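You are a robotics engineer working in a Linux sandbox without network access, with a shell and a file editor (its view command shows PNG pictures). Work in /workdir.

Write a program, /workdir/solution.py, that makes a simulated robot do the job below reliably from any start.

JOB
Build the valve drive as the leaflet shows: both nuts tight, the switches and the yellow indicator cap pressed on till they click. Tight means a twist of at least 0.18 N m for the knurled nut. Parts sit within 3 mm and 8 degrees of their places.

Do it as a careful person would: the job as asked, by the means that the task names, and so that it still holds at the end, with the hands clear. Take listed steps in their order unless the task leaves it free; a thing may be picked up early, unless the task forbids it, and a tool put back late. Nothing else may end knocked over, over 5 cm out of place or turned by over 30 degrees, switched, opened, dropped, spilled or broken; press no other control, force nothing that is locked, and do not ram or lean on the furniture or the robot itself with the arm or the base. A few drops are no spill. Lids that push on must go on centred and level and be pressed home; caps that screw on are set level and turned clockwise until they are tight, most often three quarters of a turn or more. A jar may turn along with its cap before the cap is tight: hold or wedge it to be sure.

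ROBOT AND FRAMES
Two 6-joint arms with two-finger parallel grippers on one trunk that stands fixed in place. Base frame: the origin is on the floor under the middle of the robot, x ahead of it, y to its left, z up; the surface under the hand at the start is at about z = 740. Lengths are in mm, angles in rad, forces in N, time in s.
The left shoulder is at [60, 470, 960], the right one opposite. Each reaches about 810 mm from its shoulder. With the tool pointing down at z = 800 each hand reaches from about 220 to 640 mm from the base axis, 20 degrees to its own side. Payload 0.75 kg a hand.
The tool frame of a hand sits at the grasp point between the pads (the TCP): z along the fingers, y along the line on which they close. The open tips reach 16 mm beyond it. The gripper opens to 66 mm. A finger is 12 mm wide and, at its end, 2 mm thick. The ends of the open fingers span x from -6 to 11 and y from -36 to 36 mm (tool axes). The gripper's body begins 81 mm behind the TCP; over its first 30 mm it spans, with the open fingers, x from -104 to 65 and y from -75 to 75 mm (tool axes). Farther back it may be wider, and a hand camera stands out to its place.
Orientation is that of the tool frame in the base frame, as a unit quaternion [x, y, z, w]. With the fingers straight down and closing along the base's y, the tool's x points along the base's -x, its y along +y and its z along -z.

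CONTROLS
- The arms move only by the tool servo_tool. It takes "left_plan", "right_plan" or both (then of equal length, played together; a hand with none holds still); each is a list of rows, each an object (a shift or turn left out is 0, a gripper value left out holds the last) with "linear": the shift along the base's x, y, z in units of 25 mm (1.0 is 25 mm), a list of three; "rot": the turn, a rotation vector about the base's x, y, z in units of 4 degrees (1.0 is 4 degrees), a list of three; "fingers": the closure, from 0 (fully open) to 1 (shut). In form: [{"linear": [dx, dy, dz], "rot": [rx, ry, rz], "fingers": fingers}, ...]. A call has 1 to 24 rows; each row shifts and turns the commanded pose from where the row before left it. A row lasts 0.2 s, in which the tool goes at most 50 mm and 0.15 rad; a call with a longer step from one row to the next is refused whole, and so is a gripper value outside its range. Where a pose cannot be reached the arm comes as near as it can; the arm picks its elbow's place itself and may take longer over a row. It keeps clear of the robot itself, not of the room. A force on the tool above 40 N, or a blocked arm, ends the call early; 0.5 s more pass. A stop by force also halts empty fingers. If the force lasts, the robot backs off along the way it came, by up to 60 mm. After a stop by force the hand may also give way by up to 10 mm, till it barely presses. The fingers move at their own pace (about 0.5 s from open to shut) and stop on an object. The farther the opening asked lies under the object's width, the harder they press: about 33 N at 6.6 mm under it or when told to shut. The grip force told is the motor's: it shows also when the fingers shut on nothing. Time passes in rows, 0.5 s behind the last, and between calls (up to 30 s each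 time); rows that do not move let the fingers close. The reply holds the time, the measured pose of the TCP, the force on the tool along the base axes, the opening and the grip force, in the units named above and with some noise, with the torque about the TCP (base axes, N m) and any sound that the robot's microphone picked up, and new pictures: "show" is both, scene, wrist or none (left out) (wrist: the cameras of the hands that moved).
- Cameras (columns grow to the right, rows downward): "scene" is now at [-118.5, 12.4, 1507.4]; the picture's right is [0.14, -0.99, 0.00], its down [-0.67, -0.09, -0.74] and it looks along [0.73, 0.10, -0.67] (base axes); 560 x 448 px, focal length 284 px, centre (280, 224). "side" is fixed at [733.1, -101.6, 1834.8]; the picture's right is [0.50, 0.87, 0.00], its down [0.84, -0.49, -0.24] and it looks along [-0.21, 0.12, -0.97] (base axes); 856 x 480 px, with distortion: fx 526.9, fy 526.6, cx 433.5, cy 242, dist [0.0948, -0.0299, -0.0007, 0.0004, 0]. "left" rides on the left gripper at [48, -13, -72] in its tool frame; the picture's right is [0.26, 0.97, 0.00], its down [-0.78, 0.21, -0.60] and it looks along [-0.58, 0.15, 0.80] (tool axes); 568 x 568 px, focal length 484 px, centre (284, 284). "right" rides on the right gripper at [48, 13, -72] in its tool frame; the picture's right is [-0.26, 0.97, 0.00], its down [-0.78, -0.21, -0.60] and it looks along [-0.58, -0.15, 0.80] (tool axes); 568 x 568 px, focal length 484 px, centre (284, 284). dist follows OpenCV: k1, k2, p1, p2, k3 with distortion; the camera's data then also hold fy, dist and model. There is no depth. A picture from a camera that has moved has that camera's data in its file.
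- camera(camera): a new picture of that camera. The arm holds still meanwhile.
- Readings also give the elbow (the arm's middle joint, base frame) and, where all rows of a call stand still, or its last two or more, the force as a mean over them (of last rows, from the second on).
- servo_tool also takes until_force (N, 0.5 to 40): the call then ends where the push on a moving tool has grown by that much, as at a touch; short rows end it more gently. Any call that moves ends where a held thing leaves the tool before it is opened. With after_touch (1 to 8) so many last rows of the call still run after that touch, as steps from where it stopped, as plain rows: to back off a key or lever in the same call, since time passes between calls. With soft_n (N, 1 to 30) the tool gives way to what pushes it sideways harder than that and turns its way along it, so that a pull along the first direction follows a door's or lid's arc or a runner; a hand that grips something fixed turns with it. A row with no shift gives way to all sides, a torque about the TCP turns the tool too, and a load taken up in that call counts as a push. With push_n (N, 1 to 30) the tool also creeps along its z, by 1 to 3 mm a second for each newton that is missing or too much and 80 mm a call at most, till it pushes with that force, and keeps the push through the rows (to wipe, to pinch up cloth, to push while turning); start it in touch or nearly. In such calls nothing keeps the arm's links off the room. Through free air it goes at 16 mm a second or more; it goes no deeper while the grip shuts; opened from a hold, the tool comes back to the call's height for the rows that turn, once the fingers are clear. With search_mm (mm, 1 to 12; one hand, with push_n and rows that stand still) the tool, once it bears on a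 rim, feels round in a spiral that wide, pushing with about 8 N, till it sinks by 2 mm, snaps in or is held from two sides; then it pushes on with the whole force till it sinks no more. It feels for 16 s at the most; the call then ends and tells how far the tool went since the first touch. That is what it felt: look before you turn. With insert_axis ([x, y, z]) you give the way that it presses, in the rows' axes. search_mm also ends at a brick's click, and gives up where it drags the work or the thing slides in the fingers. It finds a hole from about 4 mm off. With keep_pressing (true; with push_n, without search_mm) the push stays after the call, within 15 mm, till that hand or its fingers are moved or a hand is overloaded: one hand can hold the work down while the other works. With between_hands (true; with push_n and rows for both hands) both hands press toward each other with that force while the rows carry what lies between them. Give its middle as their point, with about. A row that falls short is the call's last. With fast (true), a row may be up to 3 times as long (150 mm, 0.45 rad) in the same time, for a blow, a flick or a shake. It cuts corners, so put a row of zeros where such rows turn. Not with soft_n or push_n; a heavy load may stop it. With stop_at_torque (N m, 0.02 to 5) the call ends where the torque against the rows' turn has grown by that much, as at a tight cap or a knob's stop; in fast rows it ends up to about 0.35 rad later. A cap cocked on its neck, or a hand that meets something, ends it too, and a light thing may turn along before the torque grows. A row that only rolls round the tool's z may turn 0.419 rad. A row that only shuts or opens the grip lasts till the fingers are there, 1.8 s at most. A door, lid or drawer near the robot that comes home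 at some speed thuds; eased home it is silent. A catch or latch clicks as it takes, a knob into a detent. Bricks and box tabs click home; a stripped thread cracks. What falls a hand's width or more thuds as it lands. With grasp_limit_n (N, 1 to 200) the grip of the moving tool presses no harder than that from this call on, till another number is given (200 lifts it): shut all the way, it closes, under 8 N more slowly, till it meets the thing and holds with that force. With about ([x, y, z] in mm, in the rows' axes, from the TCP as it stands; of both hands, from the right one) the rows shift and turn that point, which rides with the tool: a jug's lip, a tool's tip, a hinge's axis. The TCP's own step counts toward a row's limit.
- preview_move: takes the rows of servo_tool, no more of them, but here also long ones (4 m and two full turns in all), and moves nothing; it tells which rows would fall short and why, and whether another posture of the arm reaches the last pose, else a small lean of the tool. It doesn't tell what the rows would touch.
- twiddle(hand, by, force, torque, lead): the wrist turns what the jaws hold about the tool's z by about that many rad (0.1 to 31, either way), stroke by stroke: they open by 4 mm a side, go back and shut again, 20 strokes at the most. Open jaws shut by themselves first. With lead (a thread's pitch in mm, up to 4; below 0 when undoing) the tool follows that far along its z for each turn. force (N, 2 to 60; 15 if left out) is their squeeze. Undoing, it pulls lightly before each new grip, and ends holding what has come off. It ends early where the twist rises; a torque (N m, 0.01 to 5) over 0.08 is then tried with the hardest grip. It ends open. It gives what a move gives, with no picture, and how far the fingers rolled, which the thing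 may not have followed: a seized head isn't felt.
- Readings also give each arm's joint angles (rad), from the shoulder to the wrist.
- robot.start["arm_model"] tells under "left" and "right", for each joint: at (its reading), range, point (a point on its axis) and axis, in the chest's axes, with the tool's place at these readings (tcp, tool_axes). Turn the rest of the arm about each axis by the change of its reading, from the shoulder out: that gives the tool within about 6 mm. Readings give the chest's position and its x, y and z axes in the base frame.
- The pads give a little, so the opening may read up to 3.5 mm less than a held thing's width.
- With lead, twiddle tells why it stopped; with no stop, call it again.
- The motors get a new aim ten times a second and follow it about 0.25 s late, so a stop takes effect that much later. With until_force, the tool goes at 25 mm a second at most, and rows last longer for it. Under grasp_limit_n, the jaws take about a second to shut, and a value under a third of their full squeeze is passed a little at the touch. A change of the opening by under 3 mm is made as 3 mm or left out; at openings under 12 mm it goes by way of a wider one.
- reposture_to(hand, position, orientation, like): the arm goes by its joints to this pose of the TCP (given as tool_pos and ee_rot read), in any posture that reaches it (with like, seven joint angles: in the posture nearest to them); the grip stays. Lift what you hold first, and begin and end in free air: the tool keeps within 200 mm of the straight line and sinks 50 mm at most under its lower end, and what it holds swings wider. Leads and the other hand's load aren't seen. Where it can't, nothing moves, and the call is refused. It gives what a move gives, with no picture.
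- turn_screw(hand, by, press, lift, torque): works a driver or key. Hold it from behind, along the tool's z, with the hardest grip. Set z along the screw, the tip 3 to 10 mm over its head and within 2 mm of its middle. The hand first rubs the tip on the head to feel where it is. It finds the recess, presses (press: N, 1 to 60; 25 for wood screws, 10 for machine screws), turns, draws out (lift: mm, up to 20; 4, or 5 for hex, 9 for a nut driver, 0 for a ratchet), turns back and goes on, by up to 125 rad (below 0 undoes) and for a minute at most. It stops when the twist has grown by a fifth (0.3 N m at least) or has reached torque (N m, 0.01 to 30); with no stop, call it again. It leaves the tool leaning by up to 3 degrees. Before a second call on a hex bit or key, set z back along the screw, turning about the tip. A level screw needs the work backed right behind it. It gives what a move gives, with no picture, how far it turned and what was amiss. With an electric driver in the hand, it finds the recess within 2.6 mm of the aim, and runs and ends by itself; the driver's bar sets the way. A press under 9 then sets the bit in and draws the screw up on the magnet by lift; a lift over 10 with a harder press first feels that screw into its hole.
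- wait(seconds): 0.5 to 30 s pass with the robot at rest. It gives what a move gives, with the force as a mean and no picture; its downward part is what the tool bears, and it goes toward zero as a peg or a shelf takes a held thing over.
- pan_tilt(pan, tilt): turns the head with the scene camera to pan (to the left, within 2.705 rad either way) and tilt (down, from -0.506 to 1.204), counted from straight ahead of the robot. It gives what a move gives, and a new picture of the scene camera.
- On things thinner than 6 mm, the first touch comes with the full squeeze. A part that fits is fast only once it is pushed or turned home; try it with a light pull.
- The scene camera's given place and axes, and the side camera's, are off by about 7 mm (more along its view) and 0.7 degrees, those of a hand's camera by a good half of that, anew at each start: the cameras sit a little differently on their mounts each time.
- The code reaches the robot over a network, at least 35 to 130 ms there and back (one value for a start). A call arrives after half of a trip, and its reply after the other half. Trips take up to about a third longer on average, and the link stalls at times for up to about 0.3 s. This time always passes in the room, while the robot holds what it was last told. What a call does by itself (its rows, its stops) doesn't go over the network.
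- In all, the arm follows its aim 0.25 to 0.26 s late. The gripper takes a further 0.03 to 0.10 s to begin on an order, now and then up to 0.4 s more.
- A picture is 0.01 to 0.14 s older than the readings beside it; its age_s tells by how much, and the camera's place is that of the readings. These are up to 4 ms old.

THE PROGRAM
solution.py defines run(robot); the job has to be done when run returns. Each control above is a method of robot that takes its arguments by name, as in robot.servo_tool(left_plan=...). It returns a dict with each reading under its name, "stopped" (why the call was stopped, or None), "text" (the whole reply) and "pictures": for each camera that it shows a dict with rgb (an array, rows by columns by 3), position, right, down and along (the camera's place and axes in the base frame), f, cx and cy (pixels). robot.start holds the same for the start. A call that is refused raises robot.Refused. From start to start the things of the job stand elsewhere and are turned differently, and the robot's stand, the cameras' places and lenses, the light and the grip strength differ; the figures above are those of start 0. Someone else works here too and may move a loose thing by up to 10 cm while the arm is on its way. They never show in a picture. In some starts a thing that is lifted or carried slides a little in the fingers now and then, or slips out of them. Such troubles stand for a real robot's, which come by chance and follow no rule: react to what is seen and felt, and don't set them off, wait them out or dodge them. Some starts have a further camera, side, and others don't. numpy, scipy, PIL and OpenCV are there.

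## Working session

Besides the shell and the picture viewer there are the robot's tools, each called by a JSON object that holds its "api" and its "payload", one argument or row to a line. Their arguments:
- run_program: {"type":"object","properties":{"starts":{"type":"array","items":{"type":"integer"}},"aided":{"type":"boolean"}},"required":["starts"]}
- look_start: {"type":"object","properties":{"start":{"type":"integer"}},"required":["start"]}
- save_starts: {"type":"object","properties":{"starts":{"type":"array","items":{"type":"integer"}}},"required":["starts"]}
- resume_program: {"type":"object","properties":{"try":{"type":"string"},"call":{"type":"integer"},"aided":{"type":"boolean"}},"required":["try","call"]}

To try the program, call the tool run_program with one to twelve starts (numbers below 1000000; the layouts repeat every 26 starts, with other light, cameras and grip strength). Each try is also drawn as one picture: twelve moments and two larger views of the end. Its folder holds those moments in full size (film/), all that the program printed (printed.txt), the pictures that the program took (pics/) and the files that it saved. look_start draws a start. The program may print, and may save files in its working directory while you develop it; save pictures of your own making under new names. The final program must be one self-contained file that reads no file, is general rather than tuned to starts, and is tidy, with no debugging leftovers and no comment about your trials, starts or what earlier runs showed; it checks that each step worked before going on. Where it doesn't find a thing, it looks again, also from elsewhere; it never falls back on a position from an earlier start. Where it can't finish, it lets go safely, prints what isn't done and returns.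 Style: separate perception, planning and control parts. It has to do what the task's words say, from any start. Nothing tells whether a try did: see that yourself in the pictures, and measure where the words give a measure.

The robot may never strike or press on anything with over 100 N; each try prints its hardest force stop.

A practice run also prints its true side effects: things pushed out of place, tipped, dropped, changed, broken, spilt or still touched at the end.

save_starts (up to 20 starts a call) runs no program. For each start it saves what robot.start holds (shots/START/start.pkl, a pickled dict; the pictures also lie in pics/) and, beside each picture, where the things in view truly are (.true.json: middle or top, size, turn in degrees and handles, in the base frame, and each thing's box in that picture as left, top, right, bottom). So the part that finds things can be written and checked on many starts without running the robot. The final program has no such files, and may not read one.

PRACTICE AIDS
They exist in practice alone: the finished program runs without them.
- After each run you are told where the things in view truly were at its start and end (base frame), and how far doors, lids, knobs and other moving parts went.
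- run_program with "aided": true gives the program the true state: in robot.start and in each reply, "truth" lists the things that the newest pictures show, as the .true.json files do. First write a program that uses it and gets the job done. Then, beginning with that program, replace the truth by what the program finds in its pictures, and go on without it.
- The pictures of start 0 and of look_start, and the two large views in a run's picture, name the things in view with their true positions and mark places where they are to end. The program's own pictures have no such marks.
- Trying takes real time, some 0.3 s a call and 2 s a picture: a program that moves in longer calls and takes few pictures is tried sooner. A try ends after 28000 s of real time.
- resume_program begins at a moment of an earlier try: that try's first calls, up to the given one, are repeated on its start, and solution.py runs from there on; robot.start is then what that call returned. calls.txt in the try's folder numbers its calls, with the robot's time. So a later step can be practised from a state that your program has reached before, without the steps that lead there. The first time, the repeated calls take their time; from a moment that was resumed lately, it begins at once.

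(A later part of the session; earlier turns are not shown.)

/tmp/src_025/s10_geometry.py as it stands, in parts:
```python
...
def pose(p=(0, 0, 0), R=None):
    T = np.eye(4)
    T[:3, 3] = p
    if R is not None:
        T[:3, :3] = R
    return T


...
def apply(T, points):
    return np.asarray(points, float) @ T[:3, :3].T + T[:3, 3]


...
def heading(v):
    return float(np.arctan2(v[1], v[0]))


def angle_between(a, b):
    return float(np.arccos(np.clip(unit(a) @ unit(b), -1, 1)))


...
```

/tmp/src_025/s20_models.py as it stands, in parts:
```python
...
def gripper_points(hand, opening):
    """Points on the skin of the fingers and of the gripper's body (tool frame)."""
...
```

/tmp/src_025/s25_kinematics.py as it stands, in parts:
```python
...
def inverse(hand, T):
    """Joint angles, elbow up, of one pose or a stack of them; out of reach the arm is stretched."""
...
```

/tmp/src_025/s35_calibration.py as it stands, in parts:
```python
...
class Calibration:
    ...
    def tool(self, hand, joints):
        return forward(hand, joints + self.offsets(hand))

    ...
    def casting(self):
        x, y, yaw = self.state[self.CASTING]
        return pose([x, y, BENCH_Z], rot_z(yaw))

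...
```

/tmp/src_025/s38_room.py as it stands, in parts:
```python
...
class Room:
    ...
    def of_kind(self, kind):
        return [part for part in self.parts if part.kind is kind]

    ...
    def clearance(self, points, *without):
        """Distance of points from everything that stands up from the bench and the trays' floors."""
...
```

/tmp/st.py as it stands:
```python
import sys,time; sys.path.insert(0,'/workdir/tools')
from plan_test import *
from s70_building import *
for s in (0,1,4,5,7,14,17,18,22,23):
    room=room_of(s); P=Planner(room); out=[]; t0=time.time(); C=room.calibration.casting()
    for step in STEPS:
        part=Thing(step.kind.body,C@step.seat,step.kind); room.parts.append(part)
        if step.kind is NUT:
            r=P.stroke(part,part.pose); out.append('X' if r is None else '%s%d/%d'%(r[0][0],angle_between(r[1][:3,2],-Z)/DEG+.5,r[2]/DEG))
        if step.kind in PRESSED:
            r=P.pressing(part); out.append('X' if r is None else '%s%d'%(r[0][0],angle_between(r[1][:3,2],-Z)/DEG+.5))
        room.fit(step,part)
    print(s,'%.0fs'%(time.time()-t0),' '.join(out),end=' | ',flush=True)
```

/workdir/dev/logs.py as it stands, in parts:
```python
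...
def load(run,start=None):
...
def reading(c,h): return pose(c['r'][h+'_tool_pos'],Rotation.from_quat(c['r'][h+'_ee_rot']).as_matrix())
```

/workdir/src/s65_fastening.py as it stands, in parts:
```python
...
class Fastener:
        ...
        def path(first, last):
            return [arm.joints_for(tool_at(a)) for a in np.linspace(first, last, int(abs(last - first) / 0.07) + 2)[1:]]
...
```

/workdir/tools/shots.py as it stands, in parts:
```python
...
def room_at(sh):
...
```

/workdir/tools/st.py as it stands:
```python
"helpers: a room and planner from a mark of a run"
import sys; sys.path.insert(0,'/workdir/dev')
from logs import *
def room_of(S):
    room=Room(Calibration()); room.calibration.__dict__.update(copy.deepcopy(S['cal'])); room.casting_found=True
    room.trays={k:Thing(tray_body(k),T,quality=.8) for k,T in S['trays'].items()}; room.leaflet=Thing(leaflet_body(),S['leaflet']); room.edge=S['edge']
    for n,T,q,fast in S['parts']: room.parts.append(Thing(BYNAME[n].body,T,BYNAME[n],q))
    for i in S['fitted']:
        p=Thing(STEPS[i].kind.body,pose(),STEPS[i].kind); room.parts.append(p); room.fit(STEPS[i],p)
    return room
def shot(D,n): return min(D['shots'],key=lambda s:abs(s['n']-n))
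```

View /tmp/m.png

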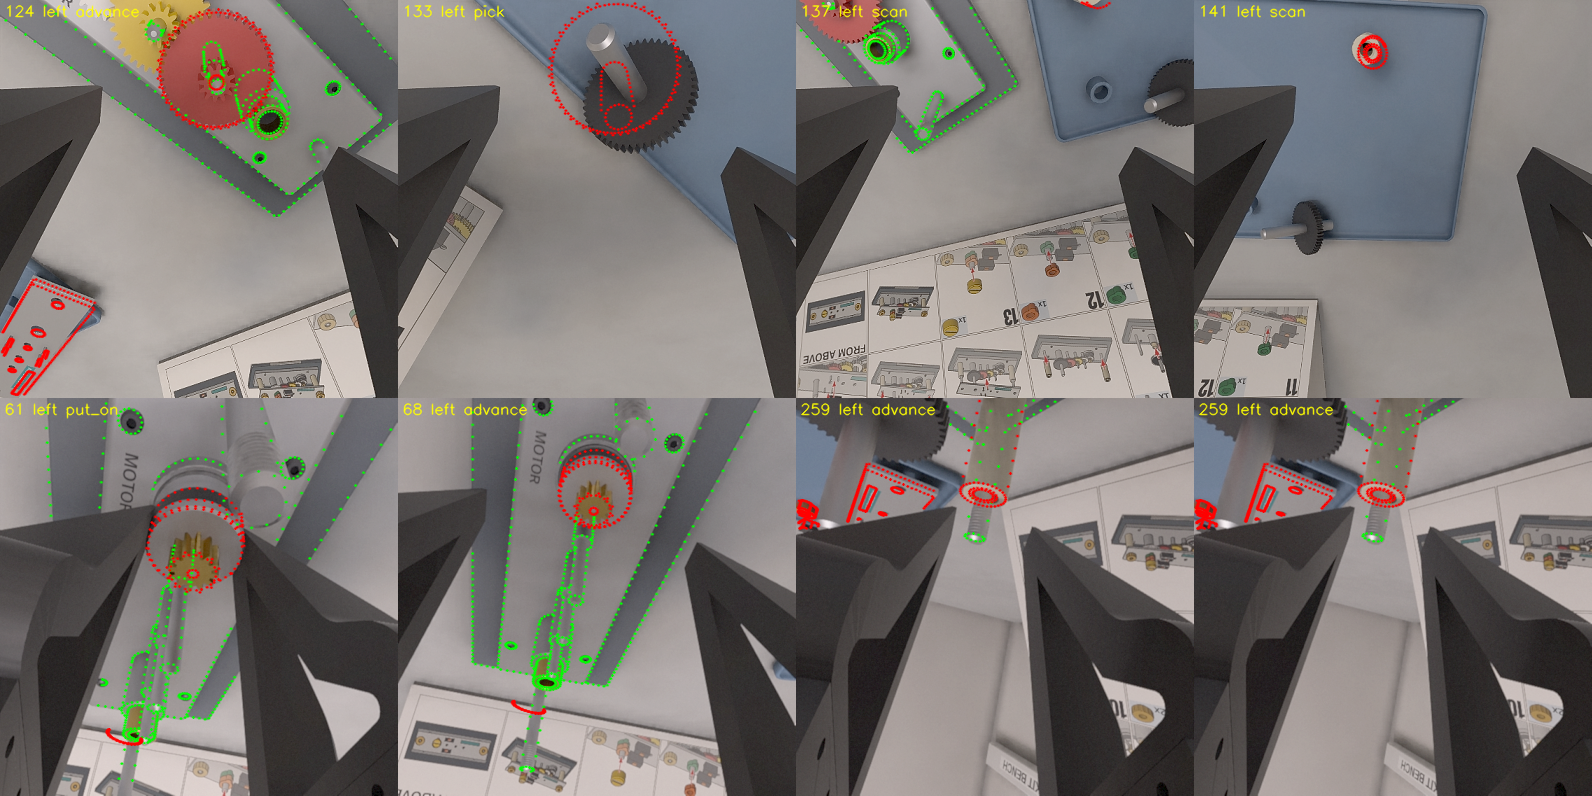

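```bash
cd /workdir; cat > /tmp/t4.py <<'EOF'
import sys; sys.path.insert(0,'/workdir/tools')
from st import *
from shots import room_at
D=load(25,44); room=room_at(shot(D,186)); h='left'; cal=room.calibration; C=cal.casting()
print('casting',C[:3,3],heading(C[:3,0])/DEG,'leaflet',room.leaflet.pose[:3,3])
for c in D['calls']:
    if c['n'] in (190,191,192,200,201,202):
        q=inverse(h,reading(c,h)); T=cal.tool(h,q); f,b=gripper_points(h,round(c['r'][h+'_gripper_width']))
        part=room.of_kind(SLEEVE)
        cf,cb=room.clearance(apply(T,f),*part),room.clearance(apply(T,b),*part)
        print(c['n'],q.round(2).tolist(),'az %.0f lean %.0f'%(heading(T[:3,2])/DEG,angle_between(T[:3,2],-Z)/DEG),'tip',apply(inv(C)@T,TIP),'fingers',cf.min().round(1),f[cf.argmin()],'body',cb.min().round(1),b[cb.argmin()],c['r'][h+'_force'],c['r'][h+'_wrist_torque'])
        print('   shaft top in tool',apply(inv(T)@C,[47,0,110.5]),'post top',apply(inv(T)@C,[96,0,95]),apply(inv(T)@C,[-96,0,95]))
for n in (176,195,205,212): print(n,[(t['name'][:6],t['centre'],t['yaw']) for t in shot(D,n)['truth'] if 'valve' in t['name']])
D=load(25,37)
print([(t['centre'],t['foot_top_z']) for t in D['calls'][0]['r'].get('truth',[]) if t['name']=='output wheel'])
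for sh in D['shots']:
    t=[(t['centre'],t['foot_top_z']) for t in sh['truth'] if t['name']=='output wheel']
    if t and sh['n']<135: print(sh['n'],t,[T[:3,3] for n,T in sh['parts'] if n=='output wheel'])
EOF
python3 /tmp/t4.py; python3 tools/shots.py 25 44 184,186,195 0.7 4; cp /tmp/m.png /tmp/a.png;  python3 tools/shots.py 25 37 20,22,126 0.7 4; python3 -c "
import cv2,numpy as np
cv2.imwrite('/tmp/m.png',np.vstack([cv2.imread('/tmp/a.png'),cv2.imread('/tmp/m.png')]))"
```

```text
casting [579.6   9.5 740. ] 13.36125981369108 leaflet [766.  -16.  741.7]
190 [0.71, 1.07, 0.75, -0.89, 0.52, 1.07] az -15 lean 60 tip [ 95.9  -0.2 127.8] fingers 24.4 [ 15.8 -24.2 -17. ] body 30.0 [ -24.  -75. -104.] [0.3, 0.3, 6.5] [-0.29, -0.33, -0.18]
   shaft top in tool [ 39.9 -24.3 -12.8] post top [32.7 -0.5 32.2] [ 113.6  -94.9 -114.2]
191 [0.71, 1.15, 0.71, -1.06, 0.47, 1.26] az -16 lean 63 tip [103.3  -5.4 102.3] fingers 5.0 [ 19.6 -13.1 -36. ] body 22.9 [ 64. -26. -71.] [-20.1, 13.7, 22.9] [-0.09, 1.25, 0.01]
   shaft top in tool [ 20.3 -22.3 -34.1] post top [14.8  1.3 11.2] [  90.6  -90.9 -139.2]
192 [0.71, 1.15, 0.71, -1.06, 0.48, 1.27] az -15 lean 63 tip [103.1  -4.9 102.7] fingers 4.9 [ 17.6 -28.1 -26. ] body 22.8 [ 64. -26. -71.] [-0.6, -0.5, 12.4] [-0.23, 0.2, -0.25]
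   shaft top in tool [ 20.4 -22.4 -33.7] post top [14.9  1.  11.7] [  91.   -90.1 -139.1]
200 [0.71, 1.15, 0.7, -1.0, 0.48, 1.21] az -16 lean 63 tip [103.6  -5.7 101.9] fingers 5.2 [ 19.6 -13.1 -36. ] body 23.5 [ 64. -26. -71.] [-8.1, 5.3, 3.5] [-0.11, 0.12, -0.27]
   shaft top in tool [ 20.7 -22.4 -34.3] post top [14.6  1.4 10.8] [  92.3  -91.3 -138.2]
201 [0.71, 1.15, 0.7, -1.0, 0.48, 1.22] az -16 lean 63 tip [103.5  -4.9 101.9] fingers 4.9 [ 17.6 -28.1 -26. ] body 24.0 [ 64. -26. -71.] [-4.1, 3.6, 16.6] [-0.02, 0.37, -0.06]
   shaft top in tool [ 20.7 -23.  -33.9] post top [14.4  0.8 11.2] [  93.1  -91.4 -137.7]
202 [0.7, 1.1, 0.72, -0.82, 0.53, 1.0] az -15 lean 58 tip [100.2   4.6 111. ] fingers 10.7 [ 15.8 -24.2 -17. ] body 30.0 [ -24.  -75. -104.] [4.5, -4.1, 0.1] [0.13, 0.3, 0.19]
   shaft top in tool [ 27.2 -30.  -21.8] post top [18.4 -6.5 23.1] [ 104.4 -100.2 -120.8]
176 [('valve ', [577.0, 10.0, 788.0], 14.0)]
195 [('valve ', [578.0, 10.0, 788.0], 13.0)]
205 [('valve ', [577.0, 15.0, 788.0], 16.0)]
212 [('valve ', [577.0, 15.0, 788.0], 16.0)]
[([597.0, 271.0, 779.0], [745.0, 814.0])]
6 [([597.0, 271.0, 779.0], [745.0, 814.0])] []
7 [([597.0, 271.0, 779.0], [745.0, 814.0])] []
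10 [([597.0, 271.0, 779.0], [745.0, 814.0])] []
12 [([597.0, 271.0, 779.0], [745.0, 814.0])] []
14 [([597.0, 271.0, 779.0], [745.0, 814.0])] []
16 [([597.0, 271.0, 779.0], [745.0, 814.0])] []
18 [([597.0, 271.0, 779.0], [745.0, 814.0])] []
20 [([597.0, 271.0, 779.0], [745.0, 814.0])] [array([587.6, 287.6, 744.5])]
22 [([597.0, 271.0, 779.0], [745.0, 814.0])] [array([587.6, 287.6, 744.5])]
24 [([597.0, 271.0, 779.0], [745.0, 814.0])] [array([587.6, 287.6, 744.5])]
28 [([597.0, 271.0, 779.0], [745.0, 814.0])] [array([587.6, 287.6, 744.5])]
30 [([597.0, 271.0, 779.0], [745.0, 814.0])] [array([587.6, 287.6, 744.5])]
32 [([597.0, 271.0, 779.0], [745.0, 814.0])] [array([587.6, 287.6, 744.5])]
34 [([597.0, 271.0, 779.0], [745.0, 814.0])] [array([587.6, 287.6, 744.5])]
36 [([597.0, 271.0, 779.0], [745.0, 814.0])] [array([587.6, 287.6, 744.5])]
38 [([597.0, 271.0, 779.0], [745.0, 814.0])] [array([587.6, 287.6, 744.5])]
40 [([597.0, 271.0, 779.0], [745.0, 814.0])] [array([587.6, 287.6, 744.5])]
42 [([597.0, 271.0, 779.0], [745.0, 814.0])] [array([587.6, 287.6, 744.5])]
44 [([597.0, 271.0, 779.0], [745.0, 814.0])] [array([587.6, 287.6, 744.5])]
48 [([597.0, 271.0, 779.0], [745.0, 814.0])] [array([587.6, 287.6, 744.5])]
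54 [([597.0, 271.0, 779.0], [745.0, 814.0])] [array([587.6, 287.6, 744.5])]
56 [([597.0, 271.0, 779.0], [745.0, 814.0])] [array([587.6, 287.6, 744.5])]
58 [([597.0, 271.0, 779.0], [745.0, 814.0])] [array([587.6, 287.6, 744.5])]
65 [([597.0, 271.0, 779.0], [745.0, 814.0])] [array([587.6, 287.6, 744.5])]
67 [([597.0, 271.0, 779.0], [745.0, 814.0])] [array([587.6, 287.6, 744.5])]
72 [([597.0, 271.0, 779.0], [745.0, 814.0])] [array([587.6, 287.6, 744.5])]
74 [([597.0, 271.0, 779.0], [745.0, 814.0])] [array([587.6, 287.6, 744.5])]
76 [([597.0, 271.0, 779.0], [745.0, 814.0])] [array([587.6, 287.6, 744.5])]
84 [([597.0, 271.0, 779.0], [745.0, 814.0])] [array([587.6, 287.6, 744.5])]
86 [([597.0, 271.0, 779.0], [745.0, 814.0])] [array([587.6, 287.6, 744.5])]
91 [([597.0, 271.0, 779.0], [745.0, 814.0])] [array([587.6, 287.6, 744.5])]
93 [([597.0, 271.0, 779.0], [745.0, 814.0])] [array([587.6, 287.6, 744.5])]
95 [([597.0, 271.0, 779.0], [745.0, 814.0])] [array([587.6, 287.6, 744.5])]
105 [([597.0, 271.0, 779.0], [745.0, 814.0])] [array([587.6, 287.6, 744.5])]
107 [([597.0, 271.0, 779.0], [745.0, 814.0])] [array([587.6, 287.6, 744.5])]
112 [([597.0, 271.0, 779.0], [745.0, 814.0])] [array([587.6, 287.6, 744.5])]
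114 [([597.0, 271.0, 779.0], [745.0, 814.0])] [array([587.6, 287.6, 744.5])]
116 [([597.0, 271.0, 779.0], [745.0, 814.0])] [array([587.6, 287.6, 744.5])]
124 [([597.0, 271.0, 779.0], [745.0, 814.0])] [array([587.6, 287.6, 744.5])]
126 [([597.0, 271.0, 779.0], [745.0, 814.0])] [array([587.6, 287.6, 744.5])]
133 [([596.0, 281.0, 769.0], [722.0, 816.0])] [array([585.5, 280.4, 743. ])]
```

View /tmp/m.png

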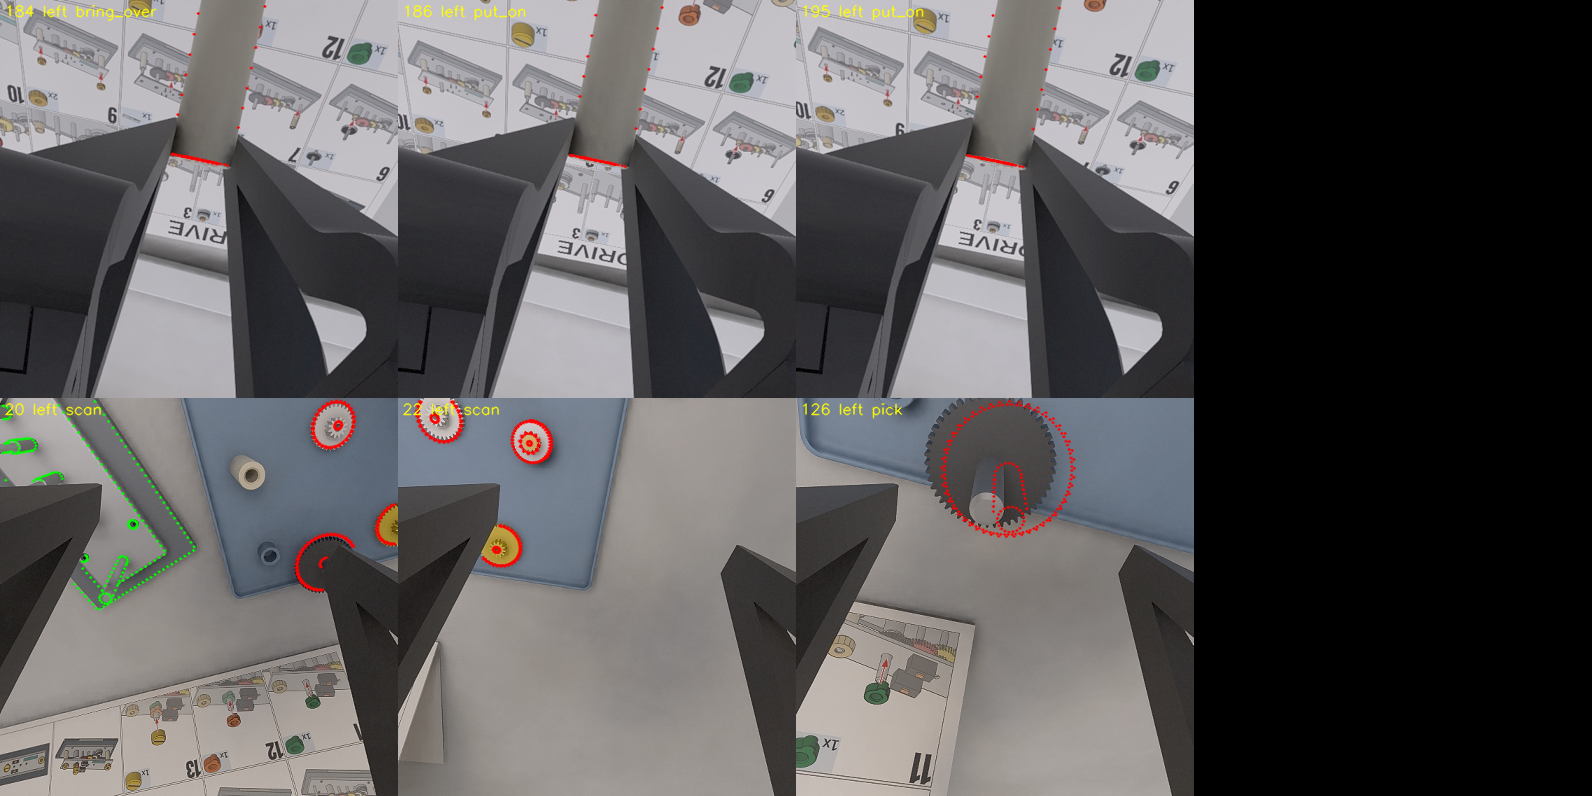

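```bash
cd /workdir; wc -l src/*; nproc
```

```text
      0 src/__pycache__
    245 src/s10_geometry.py
    208 src/s20_models.py
    126 src/s22_job.py
     82 src/s25_kinematics.py
    264 src/s30_tracking.py
     91 src/s35_calibration.py
    111 src/s38_room.py
     59 src/s40_finding.py
    206 src/s42_spotting.py
    351 src/s45_planning.py
    259 src/s50_arm.py
    247 src/s55_eyes.py
    205 src/s60_handling.py
    169 src/s65_fastening.py
    104 src/s70_building.py
   2727 total
2wc: src/__pycache__: Is a directory
```

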